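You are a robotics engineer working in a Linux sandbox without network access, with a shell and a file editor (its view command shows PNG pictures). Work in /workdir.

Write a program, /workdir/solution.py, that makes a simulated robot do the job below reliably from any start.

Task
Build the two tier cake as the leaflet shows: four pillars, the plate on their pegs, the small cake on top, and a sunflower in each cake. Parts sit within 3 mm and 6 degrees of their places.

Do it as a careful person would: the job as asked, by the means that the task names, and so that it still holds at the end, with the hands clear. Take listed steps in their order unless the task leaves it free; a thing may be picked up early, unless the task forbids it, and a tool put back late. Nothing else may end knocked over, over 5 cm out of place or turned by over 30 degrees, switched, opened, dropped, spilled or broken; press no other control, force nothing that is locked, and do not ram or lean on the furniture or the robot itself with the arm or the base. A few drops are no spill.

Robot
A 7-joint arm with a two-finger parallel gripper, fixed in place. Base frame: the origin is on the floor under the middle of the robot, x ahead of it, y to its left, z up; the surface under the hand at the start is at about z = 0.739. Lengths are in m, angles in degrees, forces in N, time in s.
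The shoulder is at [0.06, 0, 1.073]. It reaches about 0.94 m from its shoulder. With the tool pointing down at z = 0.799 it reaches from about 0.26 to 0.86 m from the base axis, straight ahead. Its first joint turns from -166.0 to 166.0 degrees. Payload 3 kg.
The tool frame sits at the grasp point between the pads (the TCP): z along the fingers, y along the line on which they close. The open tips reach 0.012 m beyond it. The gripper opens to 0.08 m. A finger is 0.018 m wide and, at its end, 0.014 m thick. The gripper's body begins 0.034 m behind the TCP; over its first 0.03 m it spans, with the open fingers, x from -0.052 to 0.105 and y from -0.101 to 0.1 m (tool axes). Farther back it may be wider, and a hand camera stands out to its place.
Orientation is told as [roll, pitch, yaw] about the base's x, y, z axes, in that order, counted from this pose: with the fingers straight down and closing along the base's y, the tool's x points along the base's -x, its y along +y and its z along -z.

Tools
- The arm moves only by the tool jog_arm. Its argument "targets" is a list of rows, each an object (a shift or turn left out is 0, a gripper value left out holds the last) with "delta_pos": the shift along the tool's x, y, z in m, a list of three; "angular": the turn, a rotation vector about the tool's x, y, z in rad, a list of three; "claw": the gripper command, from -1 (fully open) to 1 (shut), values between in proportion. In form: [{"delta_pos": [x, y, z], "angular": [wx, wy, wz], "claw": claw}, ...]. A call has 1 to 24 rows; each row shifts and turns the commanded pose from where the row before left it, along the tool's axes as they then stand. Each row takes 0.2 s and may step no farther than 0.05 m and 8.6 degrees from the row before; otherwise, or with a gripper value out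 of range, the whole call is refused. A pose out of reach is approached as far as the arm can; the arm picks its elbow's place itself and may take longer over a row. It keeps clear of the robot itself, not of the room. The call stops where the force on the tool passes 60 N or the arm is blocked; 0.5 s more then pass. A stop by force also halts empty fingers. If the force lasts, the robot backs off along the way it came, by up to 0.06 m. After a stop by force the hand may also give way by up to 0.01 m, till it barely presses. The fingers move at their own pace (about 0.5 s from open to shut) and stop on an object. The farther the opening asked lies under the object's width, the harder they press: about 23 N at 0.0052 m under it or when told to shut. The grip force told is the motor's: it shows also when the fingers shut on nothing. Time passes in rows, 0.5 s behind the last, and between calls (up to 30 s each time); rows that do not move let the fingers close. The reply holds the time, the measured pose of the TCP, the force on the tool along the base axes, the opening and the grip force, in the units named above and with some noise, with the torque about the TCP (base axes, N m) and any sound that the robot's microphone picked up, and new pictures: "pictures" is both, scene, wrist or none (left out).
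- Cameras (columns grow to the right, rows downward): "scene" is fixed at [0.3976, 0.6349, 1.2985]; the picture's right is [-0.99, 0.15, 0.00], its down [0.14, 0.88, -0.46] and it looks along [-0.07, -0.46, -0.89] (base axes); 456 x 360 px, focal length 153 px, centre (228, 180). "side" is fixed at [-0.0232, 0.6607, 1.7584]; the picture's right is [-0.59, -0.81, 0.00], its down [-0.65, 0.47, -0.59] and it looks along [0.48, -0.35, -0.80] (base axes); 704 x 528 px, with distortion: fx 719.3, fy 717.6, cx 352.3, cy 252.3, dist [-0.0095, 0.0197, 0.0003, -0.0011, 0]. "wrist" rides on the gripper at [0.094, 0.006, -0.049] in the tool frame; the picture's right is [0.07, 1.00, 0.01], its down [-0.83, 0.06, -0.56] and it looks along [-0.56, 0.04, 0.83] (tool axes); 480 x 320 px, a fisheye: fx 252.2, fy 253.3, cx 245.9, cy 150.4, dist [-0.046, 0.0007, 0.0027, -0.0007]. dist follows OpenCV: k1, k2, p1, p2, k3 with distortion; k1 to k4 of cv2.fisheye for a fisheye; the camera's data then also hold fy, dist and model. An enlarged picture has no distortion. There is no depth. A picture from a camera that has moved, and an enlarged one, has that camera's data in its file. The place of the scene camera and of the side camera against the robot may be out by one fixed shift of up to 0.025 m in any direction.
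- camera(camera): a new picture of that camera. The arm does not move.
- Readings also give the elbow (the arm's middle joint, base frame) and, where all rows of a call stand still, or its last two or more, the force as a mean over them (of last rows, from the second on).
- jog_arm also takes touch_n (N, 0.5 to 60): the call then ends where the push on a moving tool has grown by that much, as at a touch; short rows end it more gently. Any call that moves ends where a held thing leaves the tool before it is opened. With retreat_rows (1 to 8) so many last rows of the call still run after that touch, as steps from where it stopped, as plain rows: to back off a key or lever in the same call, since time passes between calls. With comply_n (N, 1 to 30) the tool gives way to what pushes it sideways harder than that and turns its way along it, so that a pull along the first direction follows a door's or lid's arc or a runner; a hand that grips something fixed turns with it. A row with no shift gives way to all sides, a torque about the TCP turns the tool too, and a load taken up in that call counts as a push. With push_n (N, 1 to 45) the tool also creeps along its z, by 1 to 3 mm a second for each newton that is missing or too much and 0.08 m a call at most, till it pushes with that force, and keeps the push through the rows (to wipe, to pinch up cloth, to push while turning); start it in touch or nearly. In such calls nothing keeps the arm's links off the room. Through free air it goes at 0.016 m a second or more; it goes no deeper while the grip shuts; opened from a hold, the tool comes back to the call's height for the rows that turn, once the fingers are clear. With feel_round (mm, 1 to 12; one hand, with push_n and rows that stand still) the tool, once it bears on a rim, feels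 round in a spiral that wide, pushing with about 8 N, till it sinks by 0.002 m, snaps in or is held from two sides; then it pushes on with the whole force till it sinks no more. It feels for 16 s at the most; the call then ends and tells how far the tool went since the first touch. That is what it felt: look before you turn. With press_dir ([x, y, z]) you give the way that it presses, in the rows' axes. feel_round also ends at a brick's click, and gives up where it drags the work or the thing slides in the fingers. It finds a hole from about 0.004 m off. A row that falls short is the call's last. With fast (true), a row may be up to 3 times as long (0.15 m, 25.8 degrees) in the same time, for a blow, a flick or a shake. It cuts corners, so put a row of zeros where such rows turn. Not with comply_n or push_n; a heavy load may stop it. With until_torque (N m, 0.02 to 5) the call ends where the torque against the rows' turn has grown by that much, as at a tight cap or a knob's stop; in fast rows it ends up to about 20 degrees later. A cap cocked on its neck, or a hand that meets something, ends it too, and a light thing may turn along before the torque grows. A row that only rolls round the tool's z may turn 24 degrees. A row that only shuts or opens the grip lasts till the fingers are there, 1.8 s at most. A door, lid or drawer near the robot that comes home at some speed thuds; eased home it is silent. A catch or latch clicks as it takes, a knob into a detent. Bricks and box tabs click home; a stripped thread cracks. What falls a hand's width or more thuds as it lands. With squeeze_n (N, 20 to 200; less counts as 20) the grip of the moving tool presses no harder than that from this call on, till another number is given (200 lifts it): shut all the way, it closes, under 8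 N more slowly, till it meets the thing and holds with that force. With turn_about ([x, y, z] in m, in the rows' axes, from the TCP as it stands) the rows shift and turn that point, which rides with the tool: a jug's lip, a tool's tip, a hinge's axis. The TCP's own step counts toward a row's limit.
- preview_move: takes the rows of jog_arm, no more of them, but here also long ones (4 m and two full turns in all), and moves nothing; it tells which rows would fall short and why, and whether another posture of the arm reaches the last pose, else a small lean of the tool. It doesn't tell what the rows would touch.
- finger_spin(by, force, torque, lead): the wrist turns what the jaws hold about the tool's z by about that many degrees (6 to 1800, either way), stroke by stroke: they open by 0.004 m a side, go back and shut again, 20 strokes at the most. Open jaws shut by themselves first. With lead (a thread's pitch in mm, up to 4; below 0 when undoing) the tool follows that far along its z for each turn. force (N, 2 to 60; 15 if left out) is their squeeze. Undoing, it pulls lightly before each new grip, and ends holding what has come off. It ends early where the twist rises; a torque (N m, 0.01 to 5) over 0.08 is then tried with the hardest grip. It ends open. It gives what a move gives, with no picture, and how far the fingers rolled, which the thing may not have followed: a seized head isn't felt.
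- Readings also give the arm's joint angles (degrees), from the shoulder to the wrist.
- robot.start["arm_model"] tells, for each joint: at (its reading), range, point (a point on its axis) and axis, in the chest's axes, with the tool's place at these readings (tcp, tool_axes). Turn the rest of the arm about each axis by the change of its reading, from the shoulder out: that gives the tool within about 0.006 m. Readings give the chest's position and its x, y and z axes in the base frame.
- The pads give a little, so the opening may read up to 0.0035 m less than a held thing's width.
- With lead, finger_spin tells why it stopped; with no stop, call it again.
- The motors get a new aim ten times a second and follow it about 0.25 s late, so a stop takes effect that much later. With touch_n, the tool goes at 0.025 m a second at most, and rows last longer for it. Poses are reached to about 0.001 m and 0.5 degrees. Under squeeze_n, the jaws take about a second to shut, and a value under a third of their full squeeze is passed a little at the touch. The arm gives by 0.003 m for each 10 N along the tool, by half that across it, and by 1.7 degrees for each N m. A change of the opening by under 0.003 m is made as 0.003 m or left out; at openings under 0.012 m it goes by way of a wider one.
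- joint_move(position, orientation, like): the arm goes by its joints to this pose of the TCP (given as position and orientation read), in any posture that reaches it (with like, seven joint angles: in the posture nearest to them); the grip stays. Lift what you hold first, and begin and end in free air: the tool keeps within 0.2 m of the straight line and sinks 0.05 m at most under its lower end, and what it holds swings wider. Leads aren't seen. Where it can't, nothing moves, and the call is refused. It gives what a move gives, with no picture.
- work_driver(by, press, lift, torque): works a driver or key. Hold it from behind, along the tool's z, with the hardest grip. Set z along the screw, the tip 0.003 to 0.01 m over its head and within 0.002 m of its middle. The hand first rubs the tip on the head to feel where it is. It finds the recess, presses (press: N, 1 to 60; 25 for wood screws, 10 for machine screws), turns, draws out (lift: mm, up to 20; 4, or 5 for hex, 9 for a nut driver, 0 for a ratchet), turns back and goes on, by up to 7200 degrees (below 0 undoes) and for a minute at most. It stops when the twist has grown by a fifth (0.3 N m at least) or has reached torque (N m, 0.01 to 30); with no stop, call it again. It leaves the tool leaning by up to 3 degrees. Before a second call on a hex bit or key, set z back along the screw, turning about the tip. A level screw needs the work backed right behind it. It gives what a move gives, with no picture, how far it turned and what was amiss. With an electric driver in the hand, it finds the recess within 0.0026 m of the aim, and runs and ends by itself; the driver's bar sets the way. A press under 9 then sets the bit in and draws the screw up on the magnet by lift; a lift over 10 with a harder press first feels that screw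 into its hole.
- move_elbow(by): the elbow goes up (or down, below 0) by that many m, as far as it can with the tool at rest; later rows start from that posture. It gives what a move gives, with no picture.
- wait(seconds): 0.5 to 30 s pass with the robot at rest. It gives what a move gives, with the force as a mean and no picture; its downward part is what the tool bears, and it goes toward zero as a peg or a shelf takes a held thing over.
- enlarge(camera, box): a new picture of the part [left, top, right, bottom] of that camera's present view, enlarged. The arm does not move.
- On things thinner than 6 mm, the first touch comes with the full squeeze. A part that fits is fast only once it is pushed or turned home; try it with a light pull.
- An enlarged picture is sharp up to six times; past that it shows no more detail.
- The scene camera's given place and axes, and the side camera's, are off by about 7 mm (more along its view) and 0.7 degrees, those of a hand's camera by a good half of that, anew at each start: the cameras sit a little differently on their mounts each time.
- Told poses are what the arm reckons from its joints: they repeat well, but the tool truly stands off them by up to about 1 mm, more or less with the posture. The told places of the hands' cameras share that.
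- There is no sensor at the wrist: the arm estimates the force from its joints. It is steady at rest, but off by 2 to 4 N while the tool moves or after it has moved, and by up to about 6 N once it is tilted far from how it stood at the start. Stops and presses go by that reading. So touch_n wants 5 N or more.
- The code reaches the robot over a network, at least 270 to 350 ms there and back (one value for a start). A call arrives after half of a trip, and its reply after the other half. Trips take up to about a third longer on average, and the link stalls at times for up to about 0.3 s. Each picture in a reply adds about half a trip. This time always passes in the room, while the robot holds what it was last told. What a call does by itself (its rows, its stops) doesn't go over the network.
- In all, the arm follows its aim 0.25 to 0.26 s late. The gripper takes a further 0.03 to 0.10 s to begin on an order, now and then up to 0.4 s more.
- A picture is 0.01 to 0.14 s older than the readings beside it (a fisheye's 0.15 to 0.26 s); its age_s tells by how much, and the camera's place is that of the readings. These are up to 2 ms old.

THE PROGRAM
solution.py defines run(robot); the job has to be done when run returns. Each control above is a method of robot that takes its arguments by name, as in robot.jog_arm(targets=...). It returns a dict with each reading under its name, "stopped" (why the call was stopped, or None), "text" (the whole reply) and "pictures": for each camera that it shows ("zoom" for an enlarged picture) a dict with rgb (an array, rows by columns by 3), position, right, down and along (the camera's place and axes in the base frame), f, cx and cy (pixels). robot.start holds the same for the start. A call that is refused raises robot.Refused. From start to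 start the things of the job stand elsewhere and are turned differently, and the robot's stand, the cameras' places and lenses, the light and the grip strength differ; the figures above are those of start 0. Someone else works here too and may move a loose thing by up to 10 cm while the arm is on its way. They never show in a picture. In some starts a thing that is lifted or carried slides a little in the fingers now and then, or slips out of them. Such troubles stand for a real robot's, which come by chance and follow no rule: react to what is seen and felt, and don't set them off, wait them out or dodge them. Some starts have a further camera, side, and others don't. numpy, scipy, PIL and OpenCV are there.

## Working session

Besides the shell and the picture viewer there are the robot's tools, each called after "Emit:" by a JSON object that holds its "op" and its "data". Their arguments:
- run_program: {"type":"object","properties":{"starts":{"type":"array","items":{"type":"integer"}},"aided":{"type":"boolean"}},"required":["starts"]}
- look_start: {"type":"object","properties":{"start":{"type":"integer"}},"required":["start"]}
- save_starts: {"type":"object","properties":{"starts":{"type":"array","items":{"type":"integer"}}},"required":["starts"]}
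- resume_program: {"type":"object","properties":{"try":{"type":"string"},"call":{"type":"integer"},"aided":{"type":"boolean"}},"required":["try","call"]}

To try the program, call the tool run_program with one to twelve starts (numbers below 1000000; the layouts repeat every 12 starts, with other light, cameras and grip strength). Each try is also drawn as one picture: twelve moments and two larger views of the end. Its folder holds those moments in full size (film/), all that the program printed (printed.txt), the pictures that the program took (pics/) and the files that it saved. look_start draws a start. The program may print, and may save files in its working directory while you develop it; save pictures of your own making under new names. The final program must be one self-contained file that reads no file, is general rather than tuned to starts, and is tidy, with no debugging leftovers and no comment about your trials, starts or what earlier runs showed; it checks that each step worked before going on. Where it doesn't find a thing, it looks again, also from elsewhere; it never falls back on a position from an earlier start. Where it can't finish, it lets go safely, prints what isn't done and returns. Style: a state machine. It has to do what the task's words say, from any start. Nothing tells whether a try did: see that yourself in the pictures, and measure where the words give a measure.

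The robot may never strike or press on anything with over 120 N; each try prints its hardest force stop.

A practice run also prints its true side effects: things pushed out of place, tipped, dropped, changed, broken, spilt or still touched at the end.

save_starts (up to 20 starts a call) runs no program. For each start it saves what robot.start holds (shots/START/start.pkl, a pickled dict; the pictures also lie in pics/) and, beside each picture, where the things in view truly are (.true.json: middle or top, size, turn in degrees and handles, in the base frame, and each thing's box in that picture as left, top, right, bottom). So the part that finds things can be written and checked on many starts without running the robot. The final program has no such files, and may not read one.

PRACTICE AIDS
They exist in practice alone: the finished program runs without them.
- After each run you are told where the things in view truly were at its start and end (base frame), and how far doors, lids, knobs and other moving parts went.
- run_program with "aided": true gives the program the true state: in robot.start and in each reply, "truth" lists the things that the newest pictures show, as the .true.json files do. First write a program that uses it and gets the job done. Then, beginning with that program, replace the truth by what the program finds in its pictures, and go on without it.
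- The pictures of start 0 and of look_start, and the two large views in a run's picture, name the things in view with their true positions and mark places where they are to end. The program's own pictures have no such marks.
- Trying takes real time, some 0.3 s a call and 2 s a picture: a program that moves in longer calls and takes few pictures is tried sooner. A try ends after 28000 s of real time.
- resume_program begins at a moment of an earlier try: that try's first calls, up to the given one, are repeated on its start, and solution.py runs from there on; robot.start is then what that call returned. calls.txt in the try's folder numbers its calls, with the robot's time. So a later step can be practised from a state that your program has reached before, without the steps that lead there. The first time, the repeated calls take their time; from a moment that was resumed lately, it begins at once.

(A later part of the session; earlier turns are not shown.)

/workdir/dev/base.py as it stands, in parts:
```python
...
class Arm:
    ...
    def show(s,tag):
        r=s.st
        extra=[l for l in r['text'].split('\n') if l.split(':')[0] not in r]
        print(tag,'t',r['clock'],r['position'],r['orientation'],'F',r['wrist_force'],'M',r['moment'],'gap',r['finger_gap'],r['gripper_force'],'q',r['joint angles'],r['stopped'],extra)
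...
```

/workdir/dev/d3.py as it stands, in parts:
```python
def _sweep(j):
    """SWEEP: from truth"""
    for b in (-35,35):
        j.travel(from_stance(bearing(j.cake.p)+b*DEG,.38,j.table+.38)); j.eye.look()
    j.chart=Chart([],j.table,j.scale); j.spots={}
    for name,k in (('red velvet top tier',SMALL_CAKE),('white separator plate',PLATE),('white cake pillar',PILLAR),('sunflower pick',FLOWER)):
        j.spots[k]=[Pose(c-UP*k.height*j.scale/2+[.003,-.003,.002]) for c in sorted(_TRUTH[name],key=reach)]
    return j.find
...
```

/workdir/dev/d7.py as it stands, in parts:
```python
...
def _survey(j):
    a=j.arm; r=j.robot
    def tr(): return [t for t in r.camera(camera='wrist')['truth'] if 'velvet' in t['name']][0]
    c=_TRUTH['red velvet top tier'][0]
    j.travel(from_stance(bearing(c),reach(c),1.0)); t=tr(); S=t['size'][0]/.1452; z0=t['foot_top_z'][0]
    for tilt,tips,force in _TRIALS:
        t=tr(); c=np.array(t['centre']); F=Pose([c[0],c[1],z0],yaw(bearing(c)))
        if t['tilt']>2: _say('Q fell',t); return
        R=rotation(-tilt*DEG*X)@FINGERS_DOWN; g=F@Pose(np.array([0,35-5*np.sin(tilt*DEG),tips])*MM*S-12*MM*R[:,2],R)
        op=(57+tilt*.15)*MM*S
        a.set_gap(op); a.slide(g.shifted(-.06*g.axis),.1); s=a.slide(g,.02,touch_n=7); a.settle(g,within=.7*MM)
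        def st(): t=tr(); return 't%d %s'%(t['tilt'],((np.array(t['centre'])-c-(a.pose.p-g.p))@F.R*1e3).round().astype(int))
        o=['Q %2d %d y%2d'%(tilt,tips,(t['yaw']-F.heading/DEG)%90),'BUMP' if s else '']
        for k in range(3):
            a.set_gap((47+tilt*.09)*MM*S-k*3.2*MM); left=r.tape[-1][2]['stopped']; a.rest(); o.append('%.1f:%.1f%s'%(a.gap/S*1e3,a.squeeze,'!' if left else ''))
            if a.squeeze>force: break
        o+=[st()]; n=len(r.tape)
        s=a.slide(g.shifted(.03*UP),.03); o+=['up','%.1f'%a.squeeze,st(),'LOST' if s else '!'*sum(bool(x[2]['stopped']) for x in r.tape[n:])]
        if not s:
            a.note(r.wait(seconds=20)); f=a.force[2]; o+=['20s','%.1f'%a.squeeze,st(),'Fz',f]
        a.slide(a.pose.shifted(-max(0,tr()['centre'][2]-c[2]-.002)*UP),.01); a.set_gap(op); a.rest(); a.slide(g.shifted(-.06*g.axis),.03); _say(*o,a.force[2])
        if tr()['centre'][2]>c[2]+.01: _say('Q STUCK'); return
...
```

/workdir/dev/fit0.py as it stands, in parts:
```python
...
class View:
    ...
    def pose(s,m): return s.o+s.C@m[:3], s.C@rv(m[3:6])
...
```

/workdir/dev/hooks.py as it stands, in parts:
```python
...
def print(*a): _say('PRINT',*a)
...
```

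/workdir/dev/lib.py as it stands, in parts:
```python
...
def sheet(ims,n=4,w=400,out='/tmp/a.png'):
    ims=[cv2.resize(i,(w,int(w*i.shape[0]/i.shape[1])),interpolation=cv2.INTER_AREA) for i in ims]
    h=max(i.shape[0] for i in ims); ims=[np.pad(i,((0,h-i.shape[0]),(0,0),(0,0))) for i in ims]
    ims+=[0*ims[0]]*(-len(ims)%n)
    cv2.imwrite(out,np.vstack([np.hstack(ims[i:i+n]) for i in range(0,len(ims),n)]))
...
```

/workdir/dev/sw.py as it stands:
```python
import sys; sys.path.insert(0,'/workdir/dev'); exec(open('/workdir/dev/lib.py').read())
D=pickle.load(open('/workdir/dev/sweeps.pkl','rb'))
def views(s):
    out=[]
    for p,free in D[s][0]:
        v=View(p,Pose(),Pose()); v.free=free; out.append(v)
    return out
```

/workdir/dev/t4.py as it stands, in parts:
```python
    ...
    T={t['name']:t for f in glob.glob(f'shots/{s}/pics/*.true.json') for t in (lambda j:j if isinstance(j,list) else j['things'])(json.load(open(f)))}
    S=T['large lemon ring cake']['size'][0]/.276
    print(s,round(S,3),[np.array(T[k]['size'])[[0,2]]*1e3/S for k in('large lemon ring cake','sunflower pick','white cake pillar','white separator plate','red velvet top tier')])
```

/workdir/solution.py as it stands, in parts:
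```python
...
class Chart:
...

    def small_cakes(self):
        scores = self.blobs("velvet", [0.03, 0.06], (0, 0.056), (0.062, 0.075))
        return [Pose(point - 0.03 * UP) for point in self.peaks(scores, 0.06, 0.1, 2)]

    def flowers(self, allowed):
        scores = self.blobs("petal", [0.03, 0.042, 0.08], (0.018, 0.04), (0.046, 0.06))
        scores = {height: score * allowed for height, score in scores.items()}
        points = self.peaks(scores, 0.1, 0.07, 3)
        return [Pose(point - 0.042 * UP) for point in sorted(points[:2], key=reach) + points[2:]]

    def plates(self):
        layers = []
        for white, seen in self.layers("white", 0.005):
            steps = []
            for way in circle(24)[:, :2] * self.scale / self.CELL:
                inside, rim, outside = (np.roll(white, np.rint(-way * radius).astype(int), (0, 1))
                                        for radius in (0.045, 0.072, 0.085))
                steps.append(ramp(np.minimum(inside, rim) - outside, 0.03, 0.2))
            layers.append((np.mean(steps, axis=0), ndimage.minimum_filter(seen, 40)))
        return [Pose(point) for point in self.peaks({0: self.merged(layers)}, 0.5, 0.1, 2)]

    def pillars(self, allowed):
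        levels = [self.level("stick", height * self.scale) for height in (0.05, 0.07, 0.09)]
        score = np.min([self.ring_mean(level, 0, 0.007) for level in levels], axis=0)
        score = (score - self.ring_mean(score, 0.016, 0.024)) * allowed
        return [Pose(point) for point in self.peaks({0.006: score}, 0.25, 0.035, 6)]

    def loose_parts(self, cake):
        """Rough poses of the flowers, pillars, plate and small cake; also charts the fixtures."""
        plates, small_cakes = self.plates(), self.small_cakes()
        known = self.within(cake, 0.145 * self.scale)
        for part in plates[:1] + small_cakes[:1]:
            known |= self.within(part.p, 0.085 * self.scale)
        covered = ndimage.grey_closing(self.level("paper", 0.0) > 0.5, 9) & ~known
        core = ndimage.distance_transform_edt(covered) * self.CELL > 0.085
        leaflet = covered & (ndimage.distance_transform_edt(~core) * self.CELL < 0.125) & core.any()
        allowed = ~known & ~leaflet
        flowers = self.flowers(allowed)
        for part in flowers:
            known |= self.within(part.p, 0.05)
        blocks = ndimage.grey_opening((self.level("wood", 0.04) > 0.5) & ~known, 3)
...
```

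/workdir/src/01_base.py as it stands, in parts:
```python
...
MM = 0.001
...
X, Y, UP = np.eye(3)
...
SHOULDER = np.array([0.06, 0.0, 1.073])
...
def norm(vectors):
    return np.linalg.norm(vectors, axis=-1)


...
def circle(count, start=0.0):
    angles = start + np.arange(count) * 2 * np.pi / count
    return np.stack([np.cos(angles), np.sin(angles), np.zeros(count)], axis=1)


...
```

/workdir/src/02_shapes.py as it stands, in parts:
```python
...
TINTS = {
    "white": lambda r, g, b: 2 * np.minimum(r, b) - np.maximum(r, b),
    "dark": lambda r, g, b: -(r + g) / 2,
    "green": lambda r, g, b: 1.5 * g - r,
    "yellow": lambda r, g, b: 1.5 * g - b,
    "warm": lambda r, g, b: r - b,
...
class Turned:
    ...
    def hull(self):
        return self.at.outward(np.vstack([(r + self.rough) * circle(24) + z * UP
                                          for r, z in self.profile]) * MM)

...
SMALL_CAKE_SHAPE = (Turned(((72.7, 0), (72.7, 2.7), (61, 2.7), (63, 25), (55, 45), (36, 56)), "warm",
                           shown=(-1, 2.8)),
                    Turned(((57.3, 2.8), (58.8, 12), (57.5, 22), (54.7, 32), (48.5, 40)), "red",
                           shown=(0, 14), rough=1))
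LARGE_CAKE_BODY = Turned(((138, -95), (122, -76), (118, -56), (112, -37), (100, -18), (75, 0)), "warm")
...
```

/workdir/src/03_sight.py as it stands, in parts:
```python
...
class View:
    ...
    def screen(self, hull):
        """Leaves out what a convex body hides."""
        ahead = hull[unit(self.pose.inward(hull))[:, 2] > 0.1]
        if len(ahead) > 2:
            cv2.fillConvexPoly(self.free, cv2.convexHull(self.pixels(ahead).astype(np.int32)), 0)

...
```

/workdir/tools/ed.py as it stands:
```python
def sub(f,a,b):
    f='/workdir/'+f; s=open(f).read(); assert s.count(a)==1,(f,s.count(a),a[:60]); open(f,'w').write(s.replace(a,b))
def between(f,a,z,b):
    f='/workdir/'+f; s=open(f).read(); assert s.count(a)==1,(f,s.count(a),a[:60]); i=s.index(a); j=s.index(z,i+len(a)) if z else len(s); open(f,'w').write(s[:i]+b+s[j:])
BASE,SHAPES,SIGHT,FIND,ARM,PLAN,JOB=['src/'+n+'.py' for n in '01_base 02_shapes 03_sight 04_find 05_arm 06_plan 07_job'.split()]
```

```bash
cd /workdir && cat > src/04_find.py <<'P'


# -------------------------------------------------------------------------------- rough finding

def ramp(value, low, high):
    return np.clip((value - low) / (high - low), 0, 1)


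def colour_maps(view):
    """How much each pixel looks like each stuff; the hand's own fingers tell what white is."""
    fingers = view.rgb[3:-3, 3:-3][view.free[3:-3, 3:-3] == 0]
    balanced = view.rgb * 180 / np.percentile(fingers, 75, axis=0)
    r, g, b = colours = np.moveaxis(cv2.GaussianBlur(balanced.astype(np.float32), (0, 0), 0.6), 2, 0)
    warm, white = (r - b) / (r + b + 20), TINTS["white"](*np.log(colours + 40))
    ridge = cv2.morphologyEx(white, cv2.MORPH_TOPHAT, cv2.getStructuringElement(cv2.MORPH_ELLIPSE, (23, 23)))
    return {
        "sponge": ramp(warm, 0.3, 0.42) * ramp(g / (r + 5), 0.4, 0.5),
        "velvet": ramp((r - g) / (r + g + 20), 0.2, 0.3) * ramp((r + b - 2 * g) / (r + 20), 0.1, 0.25),
        "petal": ramp((g - 2 * b) / (g + 20), 0.1, 0.4) * ramp(g, 50, 80) * ramp(r - g, -10, 5),
        "stick": ramp(ridge, 0.05, 0.4) * ramp(warm, 0.18, 0.1),
        "thing": ramp(warm, 0.02, 0.07) * ramp(r, 60, 90),
        "white": white,
    }


class Chart:
    """Top views of the table, made from a sweep of plain pictures, and the things that they show."""
    CELL = 3 * MM
    CORNER = np.array([-0.36, -0.93])
    SIZE = (460, 620)

    def __init__(self, views, table, scale):
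        self.views, self.table, self.scale = views, table, scale
        self.maps = [colour_maps(view) for view in views]
        self.xy = self.CORNER + np.moveaxis(np.indices(self.SIZE), 0, 2) * self.CELL
        self.fixtures = np.full(self.SIZE, table)   # how high the blocks and the leaflet stand

    def cells(self, points):
        cells = np.rint((points[:, :2] - self.CORNER) / self.CELL).astype(np.int32)
        return cells.clip(0, np.array(self.SIZE, np.int32) - 1)

    def within(self, point, radius):
        return norm(self.xy - point[:2]) < radius

    def layers(self, stuff, height):
        """For each view, what it shows at that height over the table, and where it sees at all."""
        points = np.dstack([self.xy, np.full(self.SIZE, self.table + height)])
        for view, maps in zip(self.views, self.maps):
            pixels = view.pixels(points).astype(np.float32)
            seen = cv2.remap(view.free, pixels, None, cv2.INTER_NEAREST)
            yield (cv2.remap(maps[stuff], pixels, None, cv2.INTER_LINEAR),
                   seen * ramp(norm(points - view.pose.p), 0.95, 0.6))

    @staticmethod
    def merged(layers):
        values, weights = (np.array(column) for column in zip(*layers))
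        return ((values * weights).sum(0) / (weights.sum(0) + 0.3)).astype(np.float32)

    def level(self, stuff, height):
        return self.merged(self.layers(stuff, height))

    def ring_mean(self, image, inner, outer):
        half = int(outer * self.scale / self.CELL)
        radii = norm(np.indices((2 * half + 1,) * 2).T - half) * self.CELL / self.scale
        ring = (radii >= inner) & (radii <= outer)
        return cv2.filter2D(image, -1, ring / ring.sum())

    def peaks(self, scores, least, apart, most):
        """The best places in {height: score}, the best first."""
        heights, stack = list(scores), np.array(list(scores.values()))
        best, found = stack.max(0) * self.within(SHOULDER, 0.96), []
        while best.max() > least and len(found) < most:
            row, column = np.unravel_index(best.argmax(), self.SIZE)
            found.append(np.r_[self.xy[row, column], self.table + heights[stack[:, row, column].argmax()]])
            best[self.within(found[-1], apart)] = 0
        return found

    def blobs(self, stuff, heights, ring, around):
        levels = {height: self.level(stuff, height) for height in heights}
        return {height: self.ring_mean(level, *ring) - self.ring_mean(level, *around)
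                for height, level in levels.items()}

    def large_cakes(self):
        return self.peaks(self.blobs("sponge", [0.05], (0, 0.125), (0.15, 0.17)), 0.25, 0.2, 1)
P
python - <<'P'
exec(open('dev/sw.py').read())
ims=[]
for s in D:
    V=views(s); C=Chart(V,D[s][1],D[s][2])
    im=np.dstack([C.level('stick',.07),C.level('thing',.03),C.level('petal',.042)])
    c=C.cells(D[s][3][None])[0]; im=(np.pad(im,((200,200),(200,200),(0,0)))[c[0]+50:c[0]+370,c[1]:c[1]+400]*255).astype(np.uint8).copy()
    cv2.putText(im,str(s),(5,15),0,.5,(255,255,255),1); ims.append(im)
sheet(ims,4,400)
P
```

```text
(no output)
```

View /tmp/a.png

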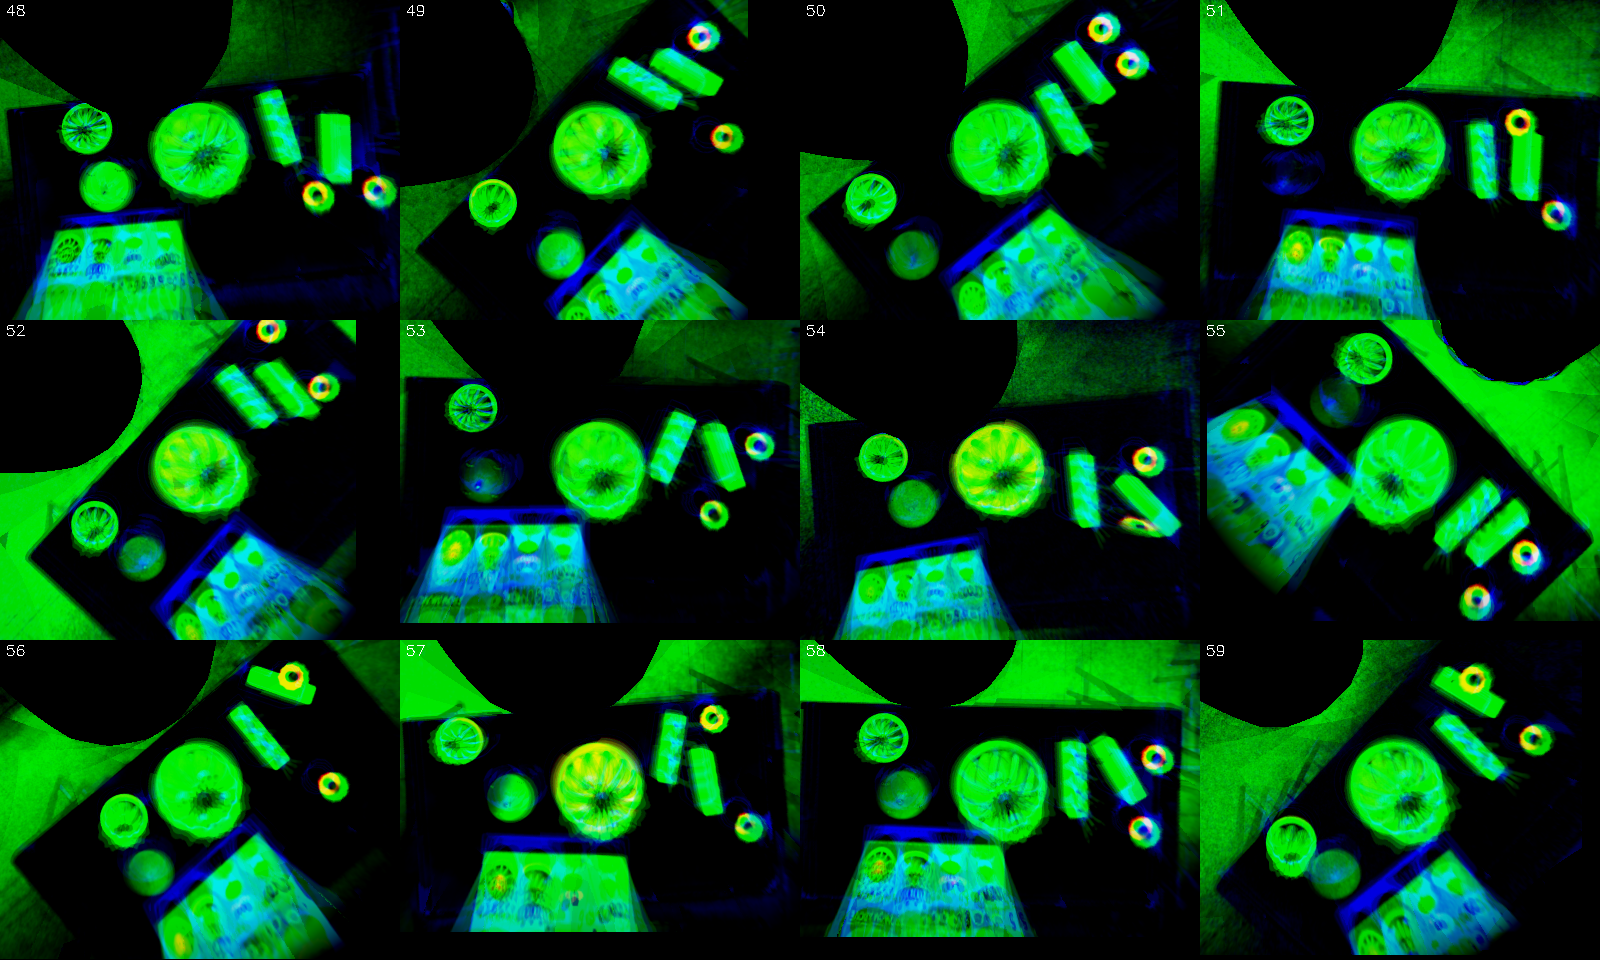

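```bash
cd /workdir && python - <<'P'
exec(open('tools/ed.py').read())
sub(FIND,'''"petal": ramp((g - 2 * b) / (g + 20), 0.1, 0.4) * ramp(g, 50, 80) * ramp(r - g, -10, 5),''','''"petal": ramp((g - b) / (g + 20), 0.42, 0.55) * ramp(g, 50, 80) * ramp(r - g, -10, 5),''')
open(FIND,'a').write('''
    def small_cakes(self):
        return self.peaks(self.blobs("velvet", [0.03, 0.06], (0, 0.056), (0.062, 0.075)), 0.06, 0.1, 2)

    def plates(self):
        layers = []
        for white, seen in self.layers("white", 0.005):
            steps = []
            for way in circle(24)[:, :2] * self.scale / self.CELL:
                inside, rim, outside = (np.roll(white, np.rint(-way * radius).astype(int), (0, 1))
                                        for radius in (0.045, 0.072, 0.085))
                steps.append(ramp(np.minimum(inside, rim) - outside, 0.0, 0.12))
            layers.append((np.mean(steps, axis=0), ndimage.minimum_filter(seen, 40)))
        return self.peaks({0.005: self.merged(layers)}, 0.45, 0.1, 2)

    def flowers(self, allowed):
        scores = self.blobs("petal", [0.03, 0.042, 0.06, 0.08], (0.018, 0.04), (0.046, 0.06))
        points = self.peaks({height: score * allowed for height, score in scores.items()}, 0.08, 0.07, 3)
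        return sorted(points[:2], key=reach) + points[2:]

    def pillars(self, allowed):
        """The standing ones, then the lying ones."""
        levels = [self.level("stick", height * self.scale) for height in (0.05, 0.07, 0.09)]
        score = np.min([self.ring_mean(level, 0, 0.007) for level in levels], axis=0)
        standing = self.peaks({0.068: (score - self.ring_mean(score, 0.016, 0.024)) * allowed}, 0.15, 0.035, 6)
        for point in standing:
            allowed = allowed & ~self.within(point, 0.04)
        score = self.blobs("stick", [0.01], (0, 0.03), (0.045, 0.06))[0.01]
        return standing + self.peaks({0.01: score * allowed}, 0.1, 0.05, 3)

    def set_aside(self, hull):
        """Takes a thing that has been found out of all views; returns the cells that are clear of it."""
        for view in self.views:
            view.screen(hull)
        middle = hull.mean(0)
        return ~self.within(middle, norm((hull - middle)[:, :2]).max() - 0.01)

    def loose_parts(self, cake):
        """Rough middles of the flowers, pillars, plate and small cake; also charts the fixtures."""
        plates, small_cakes = self.plates(), self.small_cakes()
        allowed = self.set_aside(cake + LARGE_CAKE_BODY.hull() * self.scale * (1.05, 1.05, 1))
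        for middle in small_cakes[:1]:
            allowed &= self.set_aside(middle - 0.03 * UP + SMALL_CAKE_SHAPE[0].hull() * self.scale * 1.15)
        for middle in plates[:1]:
            allowed &= self.set_aside(middle + 0.088 * self.scale * circle(24))
        printed = self.ring_mean(self.level("stick", 0.03), 0, 0.08) > 0.25
        things = ndimage.grey_opening(self.level("thing", 0.035) > 0.5, 3) & allowed
        leaflet = things & ndimage.maximum_filter(printed, 30)
        flowers = self.flowers(allowed & ~leaflet)
        for middle in flowers:
            things &= ~self.within(middle, 0.05)
        slope = 3 * ndimage.distance_transform_edt(leaflet) * self.CELL
        self.fixtures = self.table + np.maximum(np.minimum(slope, 0.27), 0.045 * things)
        return flowers, self.pillars(allowed & ~ndimage.maximum_filter(leaflet, 20)), plates, small_cakes
''')
P
cat > dev/e11.py <<'P'
exec(open('dev/sw.py').read())
_pk=Chart.peaks; SC={}
def peaks(s,scores,least,apart,most):
    out=_pk(s,scores,least,apart,most); b=np.max(list(scores.values()),0)
    for p in out: SC[tuple(p)]=b[tuple(s.cells(p[None])[0])]
    return out
Chart.peaks=peaks
ims=[]
for s in ([int(a) for a in sys.argv[1:]] or D):
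    V=views(s); t0=time.process_time(); C=Chart(V,D[s][1],D[s][2]); T=D[s][4]
    L=C.large_cakes(); R=C.loose_parts(D[s][3]); t0=time.process_time()-t0
    im=cv2.applyColorMap(np.clip((C.fixtures-C.table)/.15*255,0,255).astype(np.uint8),cv2.COLORMAP_VIRIDIS)
    o='%d %.1fs'%(s,t0)
    for n,P in zip(('sunflower pick','white cake pillar','white separator plate','red velvet top tier','large lemon ring cake'),R+(L,)):
        o+=' | '+n.split()[-1][:3]
        for i,p in enumerate(P):
            d=min(norm((p-c)[:2]) for c in T.get(n,[np.zeros(3)]))*1e3; o+=' %.2f:%s'%(SC[tuple(p)],'%d'%d if d<25 else 'X')
            c=C.cells(p[None])[0]; cv2.putText(im,n.split()[-1][:3]+str(i),(int(c[1]),int(c[0])),0,.35,(255,255,255),1); cv2.circle(im,(int(c[1]),int(c[0])),2,(0,0,255) if d>=25 else (0,255,0),-1)
        o+=' MISS'*sum(min([norm((p-c)[:2]) for p in P]+[1])>.025 for c in T.get(n,[]))
    print(o)
    c=C.cells(D[s][3][None])[0]; im=(np.pad(im,((200,200),(200,200),(0,0)))[c[0]+50:c[0]+370,c[1]:c[1]+400]).copy()
    cv2.putText(im,str(s),(5,15),0,.5,(255,255,255),1); ims.append(im)
sheet(ims,4,400)
P
python dev/e11.py
```

```text
48 3.7s | pic 0.71:3 0.61:4 0.33:X | pil 0.80:0 0.29:X 0.27:X 0.25:X 0.24:X 0.24:X 0.30:X 0.26:X 0.26:X MISS MISS MISS | pla 0.90:4 0.53:X | tie 0.37:3 | cak 0.48:17
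49 3.6s | pic 0.74:13 0.64:5 0.48:X | pil 0.53:10 0.42:X 0.29:X 0.18:X 0.45:X 0.26:X 0.21:X MISS MISS MISS | pla 0.92:2 0.51:X | tie 0.40:5 | cak 0.50:22
50 3.6s | pic 0.79:1 0.72:4 0.23:X | pil 0.33:X 0.32:X 0.26:X 0.26:X 0.23:X 0.22:X 0.64:X 0.55:X 0.28:X MISS MISS MISS MISS | pla 0.91:6 0.46:X | tie 0.28:5 | cak 0.45:18
51 3.6s | pic 0.79:4 0.51:4 0.27:X | pil 0.31:X 0.27:X 0.25:X 0.25:X 0.22:X 0.16:X 0.39:X 0.12:X 0.12:X MISS MISS MISS MISS | pla 0.92:0 0.47:X | tie 0.28:3 | cak 0.50:18
52 3.5s | pic 0.76:5 0.67:12 0.39:X | pil 0.54:X 0.31:X 0.29:X 0.29:X 0.26:X 0.25:X 0.36:X 0.31:X 0.30:X MISS MISS MISS MISS | pla 0.92:2 0.51:X | tie 0.31:7 | cak 0.50:24
53 3.8s | pic 0.50:10 0.45:9 0.25:X | pil 0.39:X 0.32:X 0.30:X 0.25:X 0.25:X 0.24:X 0.53:X 0.34:X 0.19:X MISS MISS MISS MISS | pla 0.93:2 | tie 0.36:3 | cak 0.50:24
54 3.6s | pic 0.78:3 0.22:X 0.14:X MISS | pil 0.25:X 0.21:X 0.16:X 0.24:X 0.23:X 0.22:X MISS MISS MISS MISS | pla 0.93:1 | tie 0.35:3 | cak 0.54:15
55 3.5s | pic 0.77:3 0.61:3 0.33:X | pil 0.53:X 0.51:X 0.45:X 0.42:X 0.41:X 0.40:X 0.63:X 0.35:X 0.32:X MISS MISS MISS MISS | pla 0.92:6 0.54:X | tie 0.32:6 | cak 0.44:24
56 3.8s | pic 0.85:3 0.65:10 0.34:X | pil 0.75:2 0.62:1 0.61:2 0.49:X 0.39:X 0.39:5 0.25:X 0.24:X 0.16:X | pla 0.90:6 0.53:X | tie 0.27:10 | cak 0.45:X MISS
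57 3.6s | pic 0.76:3 0.47:12 0.30:X | pil 0.68:3 0.60:2 0.44:7 0.37:X 0.36:X 0.29:15 0.39:X 0.32:X 0.28:X | pla 0.91:3 0.55:X | tie 0.33:6 | cak 0.55:X MISS
58 3.6s | pic 0.68:1 0.59:3 0.31:X | pil 0.52:12 0.45:X 0.42:2 0.20:X 0.17:X 0.16:X 0.21:X 0.17:X 0.15:X MISS MISS | pla 0.93:4 | tie 0.38:2 | cak 0.48:21
59 3.4s | pic 0.78:6 0.56:6 0.26:X | pil 0.73:5 0.61:7 0.56:22 0.56:5 0.40:16 0.29:X 0.20:X 0.19:X 0.15:X | pla 0.88:2 0.57:X | tie 0.34:7 | cak 0.44:24
```

View /tmp/a.png

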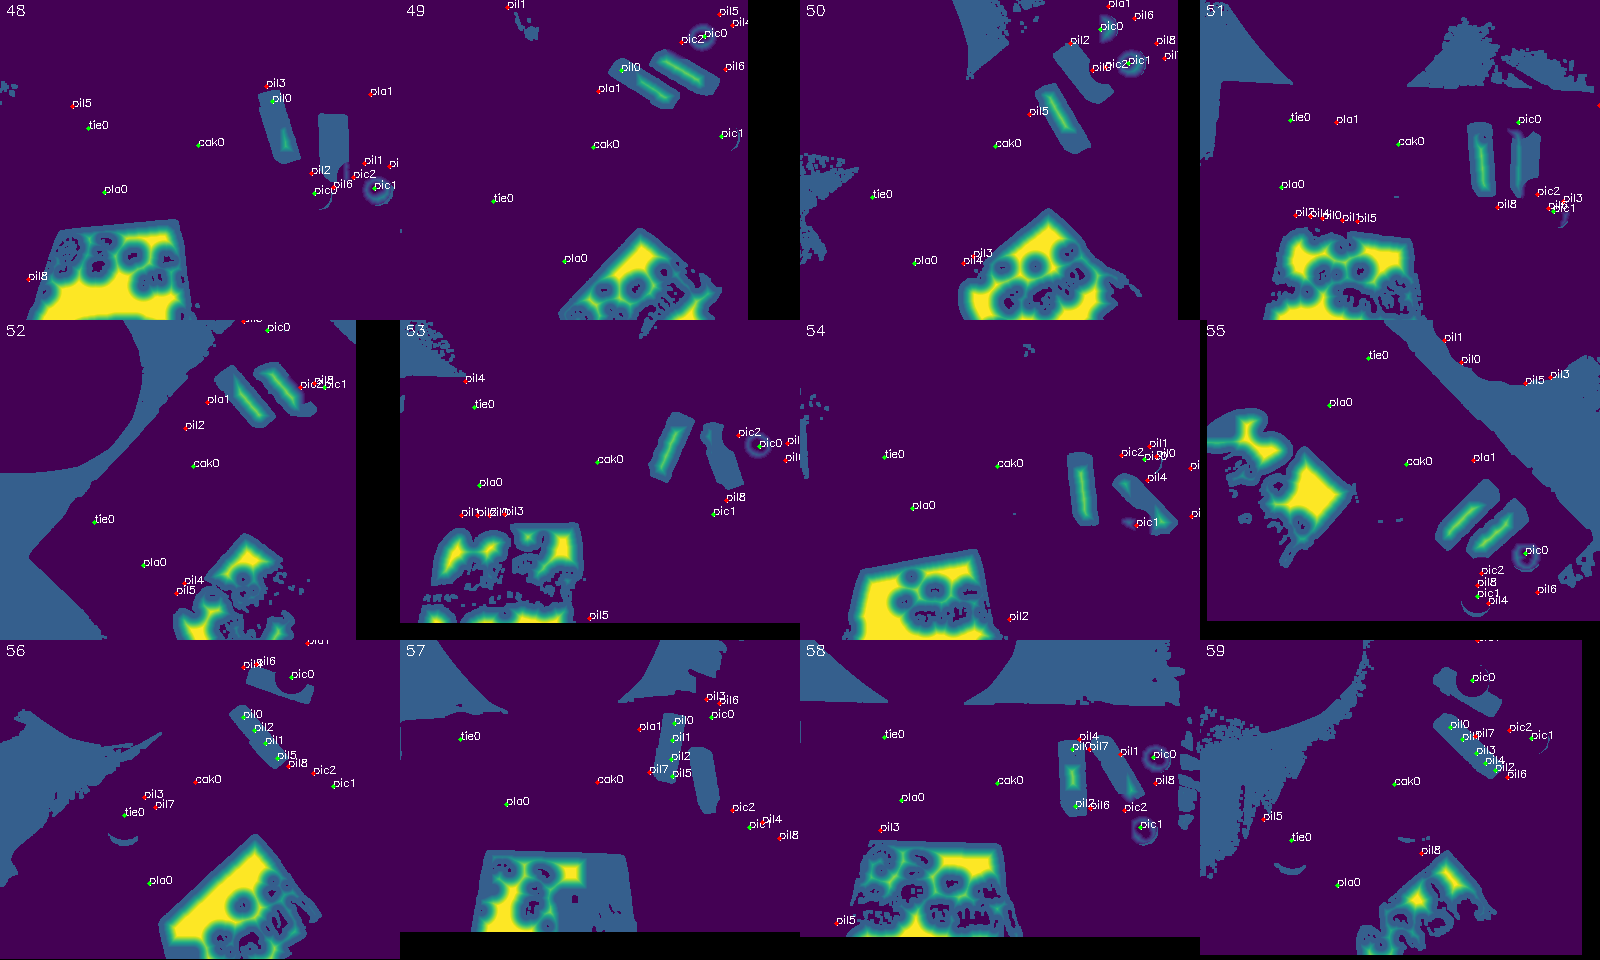

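```bash
cd /workdir && python - <<'P'
exec(open('dev/sw.py').read())
ims=[]
K=cv2.getStructuringElement(cv2.MORPH_ELLIPSE,(19,19))
for s in D:
    V=views(s); c=D[s][4]['pillar block'][0]+.02*UP; v=V[4]
    f=v.rgb[3:-3,3:-3][v.free[3:-3,3:-3]==0]; B=(v.rgb*180/np.percentile(f,75,axis=0)).astype(np.float32)
    x,y=v.pixels(c).astype(int); cr=lambda im:np.pad(im,((80,80),(80,80),(0,0)))[y+20:y+140,x+10:x+150]
    S=cv2.GaussianBlur(B,(0,0),.6); L=np.log(S+40); r,g,b=np.moveaxis(S,2,0); warm=(r-b)/(r+b+20)
    th=cv2.morphologyEx(L,cv2.MORPH_TOPHAT,K)
    m=ramp(np.minimum(th[...,0]+.08,th[...,1]),.08,.25)*ramp(warm,.14,.08)
    ims+=[np.vstack([cr(B[...,::-1].clip(0,255).astype(np.uint8)),cr(np.dstack([m*255]*3).astype(np.uint8))])]
sheet(ims,6,270)
P
```

```text
(no output)
```

View /tmp/a.png

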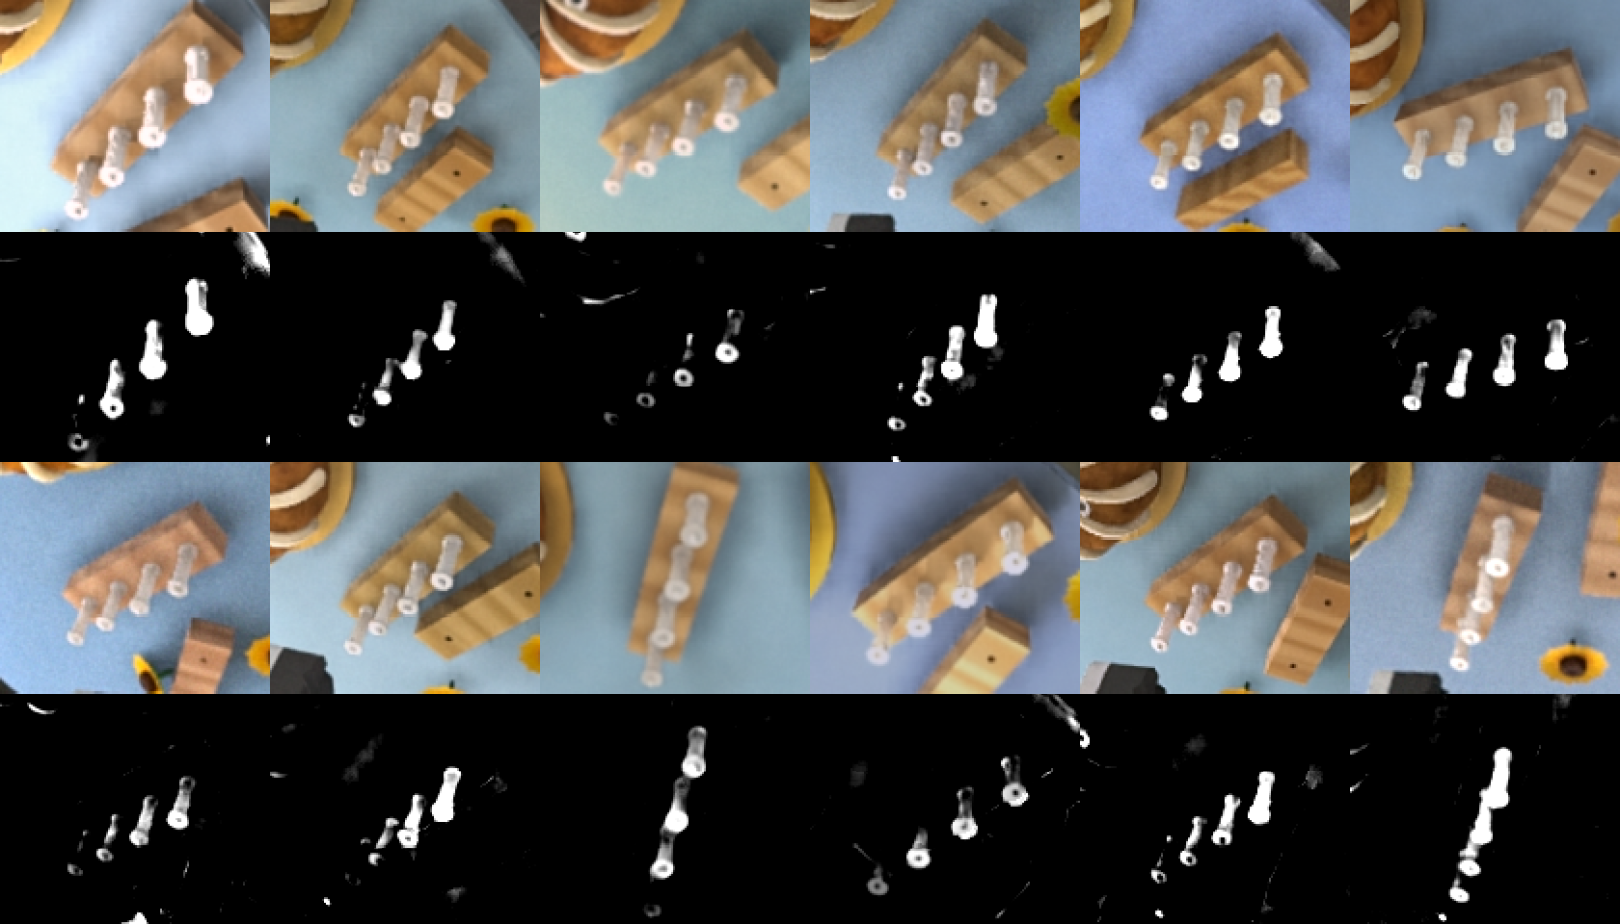

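```bash
cd /workdir && python - <<'P'
exec(open('tools/ed.py').read())
between(FIND,'    r, g, b = colours','    return {','''    r, g, b = np.moveaxis(cv2.GaussianBlur(balanced.astype(np.float32), (0, 0), 0.6), 2, 0)
    warm = (r - b) / (r + b + 20)
    cloth = ndimage.minimum_filter(ndimage.uniform_filter(warm, 5), 41)
    light = r / np.median(r[warm < np.percentile(warm[b > 90], 30)])
    pale = ramp(warm - cloth, 0.035, 0.07) * ramp(warm, 0.14, 0.09) * ramp(light, 0.85, 1.1)
''')
between(FIND,'        "stick"','    }','''        "stick": ndimage.grey_opening(pale, 3),
        "thing": ramp(warm, 0.0, 0.04) * ramp(light, 0.75, 0.95),
        "white": TINTS["white"](*np.log(np.array([r, g, b]) + 40)),
''')
between(FIND,'        printed =','        flowers =','''        things = ndimage.grey_opening(self.level("thing", 0.035) > 0.45, 3) & allowed
        core = ndimage.binary_fill_holes(self.ring_mean(things * 1.0, 0, 0.1) > 0.8)
        leaflet = ndimage.binary_fill_holes(ndimage.binary_propagation(core, mask=things))
''')
sub(FIND,'0.08, 0.07, 3)','0.08, 0.085, 3)')
sub(FIND,'0.45, 0.1, 2)','0.6, 0.1, 2)')
P
python dev/e11.py
```

```text
48 3.8s | pic 0.71:3 0.61:4 0.14:X | pil 0.80:0 0.68:1 0.64:10 0.64:2 0.39:X 0.33:X 0.50:X 0.44:X 0.41:X | pla 0.90:4 | tie 0.37:3 | cak 0.48:17
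49 3.8s | pic 0.74:13 0.64:5 0.21:X | pil 0.66:2 0.65:14 0.60:3 0.49:2 0.25:X 0.18:X 0.15:X | pla 0.92:2 | tie 0.40:5 | cak 0.50:22
50 3.3s | pic 0.80:13 0.72:16 0.20:X | pil 0.77:1 0.63:17 0.54:9 0.51:15 0.32:X 0.25:X 0.44:X 0.31:X 0.25:X | pla 0.91:6 | tie 0.28:5 | cak 0.45:18
51 3.3s | pic 0.79:4 0.51:4 0.11:X | pil 0.80:3 0.76:3 0.71:13 0.69:5 0.16:X 0.25:X 0.20:X 0.18:X | pla 0.92:0 | tie 0.28:3 | cak 0.50:18
52 3.2s | pic 0.76:5 0.67:12 0.21:X | pil 0.73:5 0.60:13 0.58:1 0.48:5 0.24:X 0.16:X 0.16:X | pla 0.92:2 | tie 0.31:7 | cak 0.50:24
53 3.4s | pic 0.50:10 0.45:9 0.13:X | pil 0.79:3 0.74:3 0.71:2 0.63:12 0.30:X 0.21:X 0.19:X | pla 0.93:2 | tie 0.36:3 | cak 0.50:24
54 3.5s | pic 0.78:3 0.22:X 0.10:X MISS | pil 0.70:6 0.70:16 0.66:4 0.65:13 0.21:X 0.17:X 0.32:X 0.21:X 0.20:X | pla 0.93:1 | tie 0.35:3 | cak 0.54:15
55 3.7s | pic 0.77:3 0.61:3 0.11:X | pil 0.75:10 0.70:7 0.66:5 0.55:2 0.25:X 0.21:X 0.18:X | pla 0.92:6 | tie 0.32:6 | cak 0.44:24
56 3.8s | pic 0.85:3 0.65:10 0.27:X | pil 0.76:2 0.60:10 0.58:3 0.47:3 0.19:X 0.12:X | pla 0.90:6 | tie 0.27:10 | cak 0.45:X MISS
57 3.6s | pic 0.76:3 0.47:12 0.21:X | pil 0.62:3 0.52:15 0.50:2 0.37:14 0.19:X 0.19:X 0.32:X 0.28:X 0.17:X | pla 0.91:3 | tie 0.33:6 | cak 0.55:X MISS
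58 3.6s | pic 0.68:1 0.59:3 0.17:X | pil 0.76:1 0.68:15 0.66:5 0.62:8 0.16:X 0.30:X 0.25:X 0.22:X | pla 0.93:4 | tie 0.38:2 | cak 0.48:21
59 3.4s | pic 0.78:6 0.56:6 0.11:X | pil 0.76:5 0.72:13 0.64:7 0.64:7 0.28:X 0.27:23 0.25:X 0.18:X 0.15:X | pla 0.88:2 | tie 0.34:7 | cak 0.44:24
```

View /tmp/a.png

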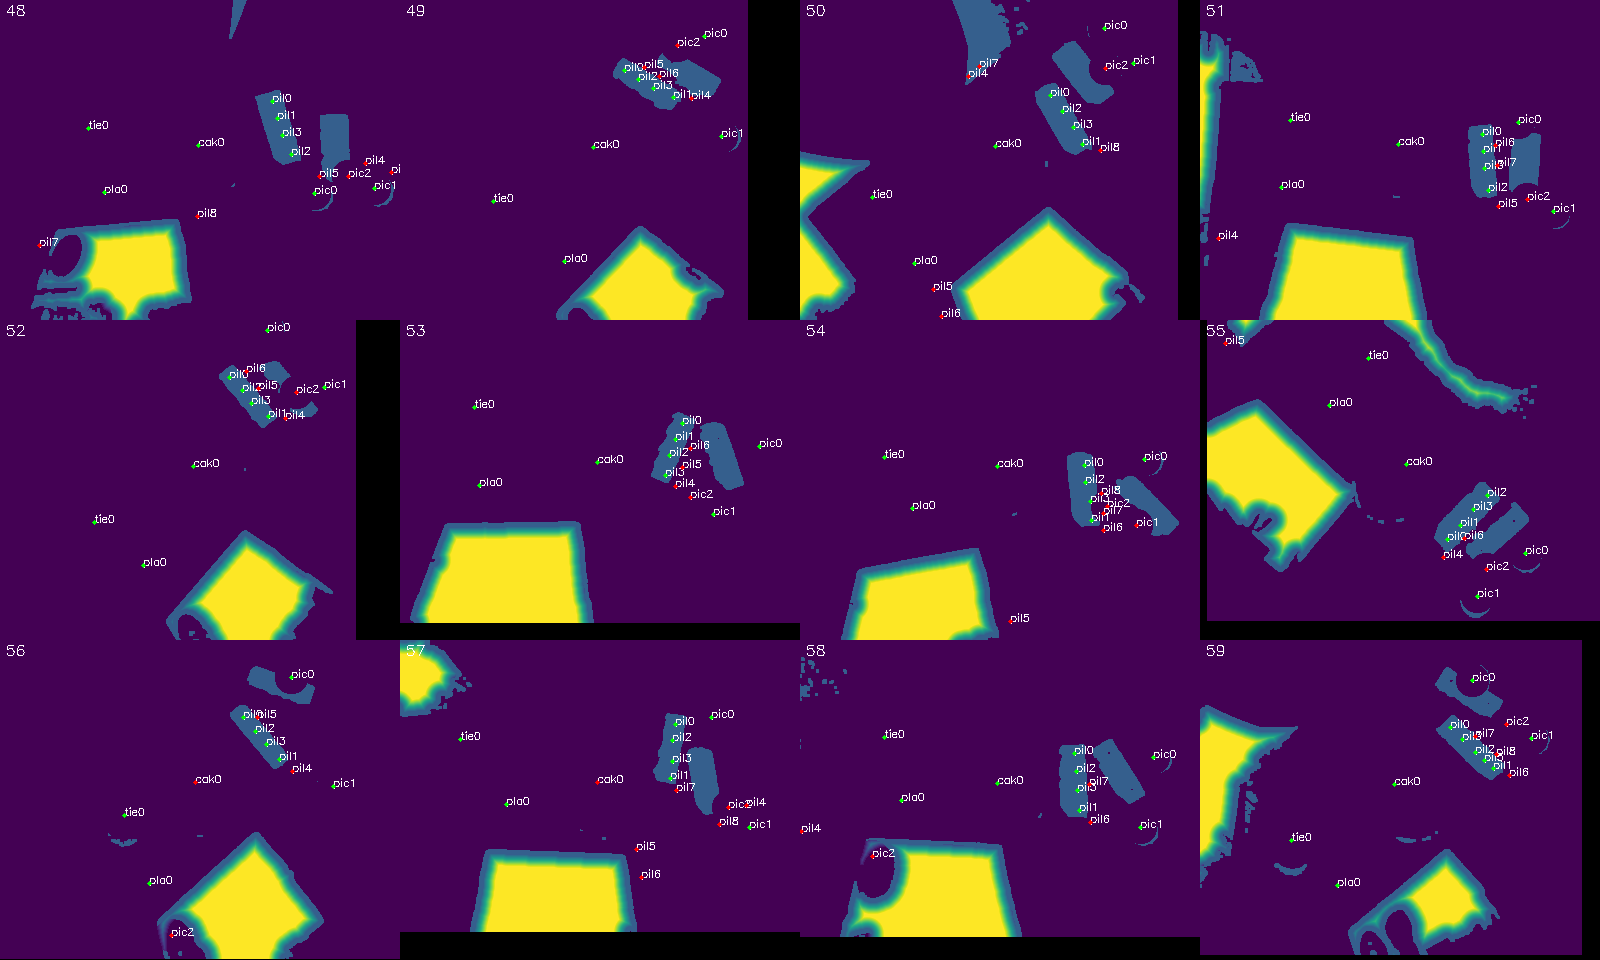

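```bash
cd /workdir && python - <<'P'
exec(open('tools/ed.py').read())
between(FIND,'    def flowers(self',None,'''    def flowers(self):
        found = []
        for _ in range(3):
            scores = self.blobs("petal", [0.028, 0.042, 0.075], (0.018, 0.04), (0.046, 0.06))
            for middle in self.peaks(scores, 0.08, 0.1, 1):
                self.set_aside(middle + 0.052 * self.scale * circle(24))
                found.append(middle)
        return sorted(found[:2], key=reach) + found[2:]

    def pillars(self):
        """The standing ones, then the lying ones."""
        levels = [self.level("stick", height * self.scale) for height in (0.04, 0.07, 0.1)]
        score = np.prod([self.ring_mean(level, 0, 0.007).clip(0) for level in levels], axis=0) ** (1 / 3)
        standing = self.peaks({0.068: score - self.ring_mean(score, 0.016, 0.024)}, 0.25, 0.038, 5)
        for middle in standing:
            self.set_aside(np.vstack([middle + 0.016 * circle(12) + z * UP for z in (-0.035, 0.035)]))
        return standing + self.peaks(self.blobs("stick", [0.01], (0, 0.03), (0.045, 0.06)), 0.14, 0.05, 3)

    def set_aside(self, hull):
        """Takes a thing that has been found out of all views and out of further searches."""
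        for view in self.views:
            view.screen(hull)
        middle = hull.mean(0)
        self.open &= ~self.within(middle, norm((hull - middle)[:, :2]).max() - 0.01)

    def leaflet(self, things):
        """The cells that the leaflet hides: a wide, bright area with pictures of cake on it."""
        core = ((self.ring_mean(things * 1.0, 0, 0.1) > 0.7)
                & (self.ring_mean(self.level("sponge", 0.035), 0, 0.1) > 0.02)
                & (self.ring_mean(self.level("stick", 0.035), 0, 0.1) > 0.0))
        near = things & ndimage.maximum_filter(core, 65) & ndimage.binary_propagation(core, mask=things)
        mask = np.zeros(self.SIZE, np.uint8)
        if near.any():
            cv2.fillConvexPoly(mask, cv2.convexHull(cv2.findNonZero(near.astype(np.uint8))), 1)
        return mask > 0

    def loose_parts(self, cake):
        """Rough middles of the flowers, pillars, plate and small cake; also charts the fixtures."""
        plates, small_cakes = self.plates(), self.small_cakes()
        self.set_aside(cake + LARGE_CAKE_BODY.hull() * self.scale * (1.05, 1.05, 1))
        for middle in small_cakes[:1]:
            self.set_aside(middle - 0.03 * UP + SMALL_CAKE_SHAPE[0].hull() * self.scale * 1.15)
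        for middle in plates[:1]:
            self.set_aside(middle + 0.088 * self.scale * circle(24))
        leaflet = self.leaflet(self.things())
        self.open &= ~leaflet
        flowers = self.flowers()
        slope = 3 * ndimage.distance_transform_edt(leaflet) * self.CELL
        self.fixtures = self.table + np.maximum(np.minimum(slope, 0.27), 0.045 * self.things())
        self.open &= ~ndimage.maximum_filter(leaflet, 20)
        return flowers, self.pillars(), plates, small_cakes

    def things(self):
        return ndimage.grey_opening(self.level("thing", 0.035) > 0.45, 5) & self.open
''')
sub(FIND,'stack.max(0) * self.within(SHOULDER, 0.96), []','stack.max(0) * self.open, []')
sub(FIND,'''stand

    def cells''','''stand
        self.open = self.within(SHOULDER, 0.96)     # where things are still searched for

    def cells''')
sub(FIND,'self.blobs("sponge", [0.05]','self.blobs("sponge", [0.03]')
P
python dev/e11.py
```

```text
48 5.8s | pic 0.71:3 0.61:4 | pil 0.84:0 0.80:1 0.76:0 0.73:2 0.32:X 0.48:X 0.46:X 0.44:X | pla 0.90:4 | tie 0.37:3 | cak 0.50:10
49 5.3s | pic 0.74:2 0.64:5 0.18:X | pil 0.75:2 0.73:2 0.67:2 0.62:1 0.42:X 0.45:X | pla 0.92:2 | tie 0.40:5 | cak 0.50:6
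50 5.6s | pic 0.80:15 0.72:19 | pil 0.84:1 0.73:3 0.65:3 0.65:4 0.38:X 0.45:X 0.44:X 0.44:X | pla 0.91:6 | tie 0.28:5 | cak 0.46:9
51 5.4s | pic 0.79:4 0.51:4 0.09:X | pil 0.84:3 0.79:3 0.75:5 0.74:5 0.28:X 0.27:X 0.27:X | pla 0.92:0 | tie 0.28:3 | cak 0.50:8
52 5.2s | pic 0.76:5 0.67:15 0.19:X | pil 0.83:3 0.75:1 0.69:1 0.67:1 0.45:X 0.58:X 0.17:X 0.15:X | pla 0.92:2 | tie 0.31:7 | cak 0.50:11
53 5.3s | pic 0.50:13 0.45:13 0.12:X | pil 0.86:2 0.85:3 0.84:3 0.84:2 | pla 0.93:2 | tie 0.36:3 | cak 0.50:8
54 5.5s | pic 0.78:3 0.22:X 0.10:X MISS | pil 0.84:2 0.79:2 0.79:3 0.75:5 | pla 0.93:1 | tie 0.35:3 | cak 0.54:7
55 5.6s | pic 0.77:3 0.61:3 | pil 0.36:X 0.33:X 0.34:X 0.33:X 0.30:X MISS MISS MISS MISS | pla 0.92:6 | tie 0.32:6 | cak 0.45:24
56 5.3s | pic 0.85:3 0.65:14 0.26:X | pil 0.78:2 0.70:2 0.64:2 0.55:1 0.26:X 0.52:X 0.21:X | pla 0.90:6 | tie 0.27:10 | cak 0.46:12
57 5.4s | pic 0.76:3 0.47:4 0.17:X | pil 0.74:3 0.66:2 0.49:1 0.37:5 0.42:X 0.31:X 0.17:X | pla 0.91:3 | tie 0.33:6 | cak 0.54:10
58 5.2s | pic 0.68:1 0.59:3 0.15:X | pil 0.87:1 0.80:2 0.77:1 0.76:0 0.44:X 0.52:X 0.30:X 0.24:X | pla 0.93:4 | tie 0.38:2 | cak 0.47:4
59 5.4s | pic 0.78:6 0.56:6 0.12:X | pil 0.80:3 0.70:5 0.65:3 0.61:4 0.37:X 0.55:X 0.51:X 0.46:X | pla 0.88:2 | tie 0.34:7 | cak 0.43:24
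```

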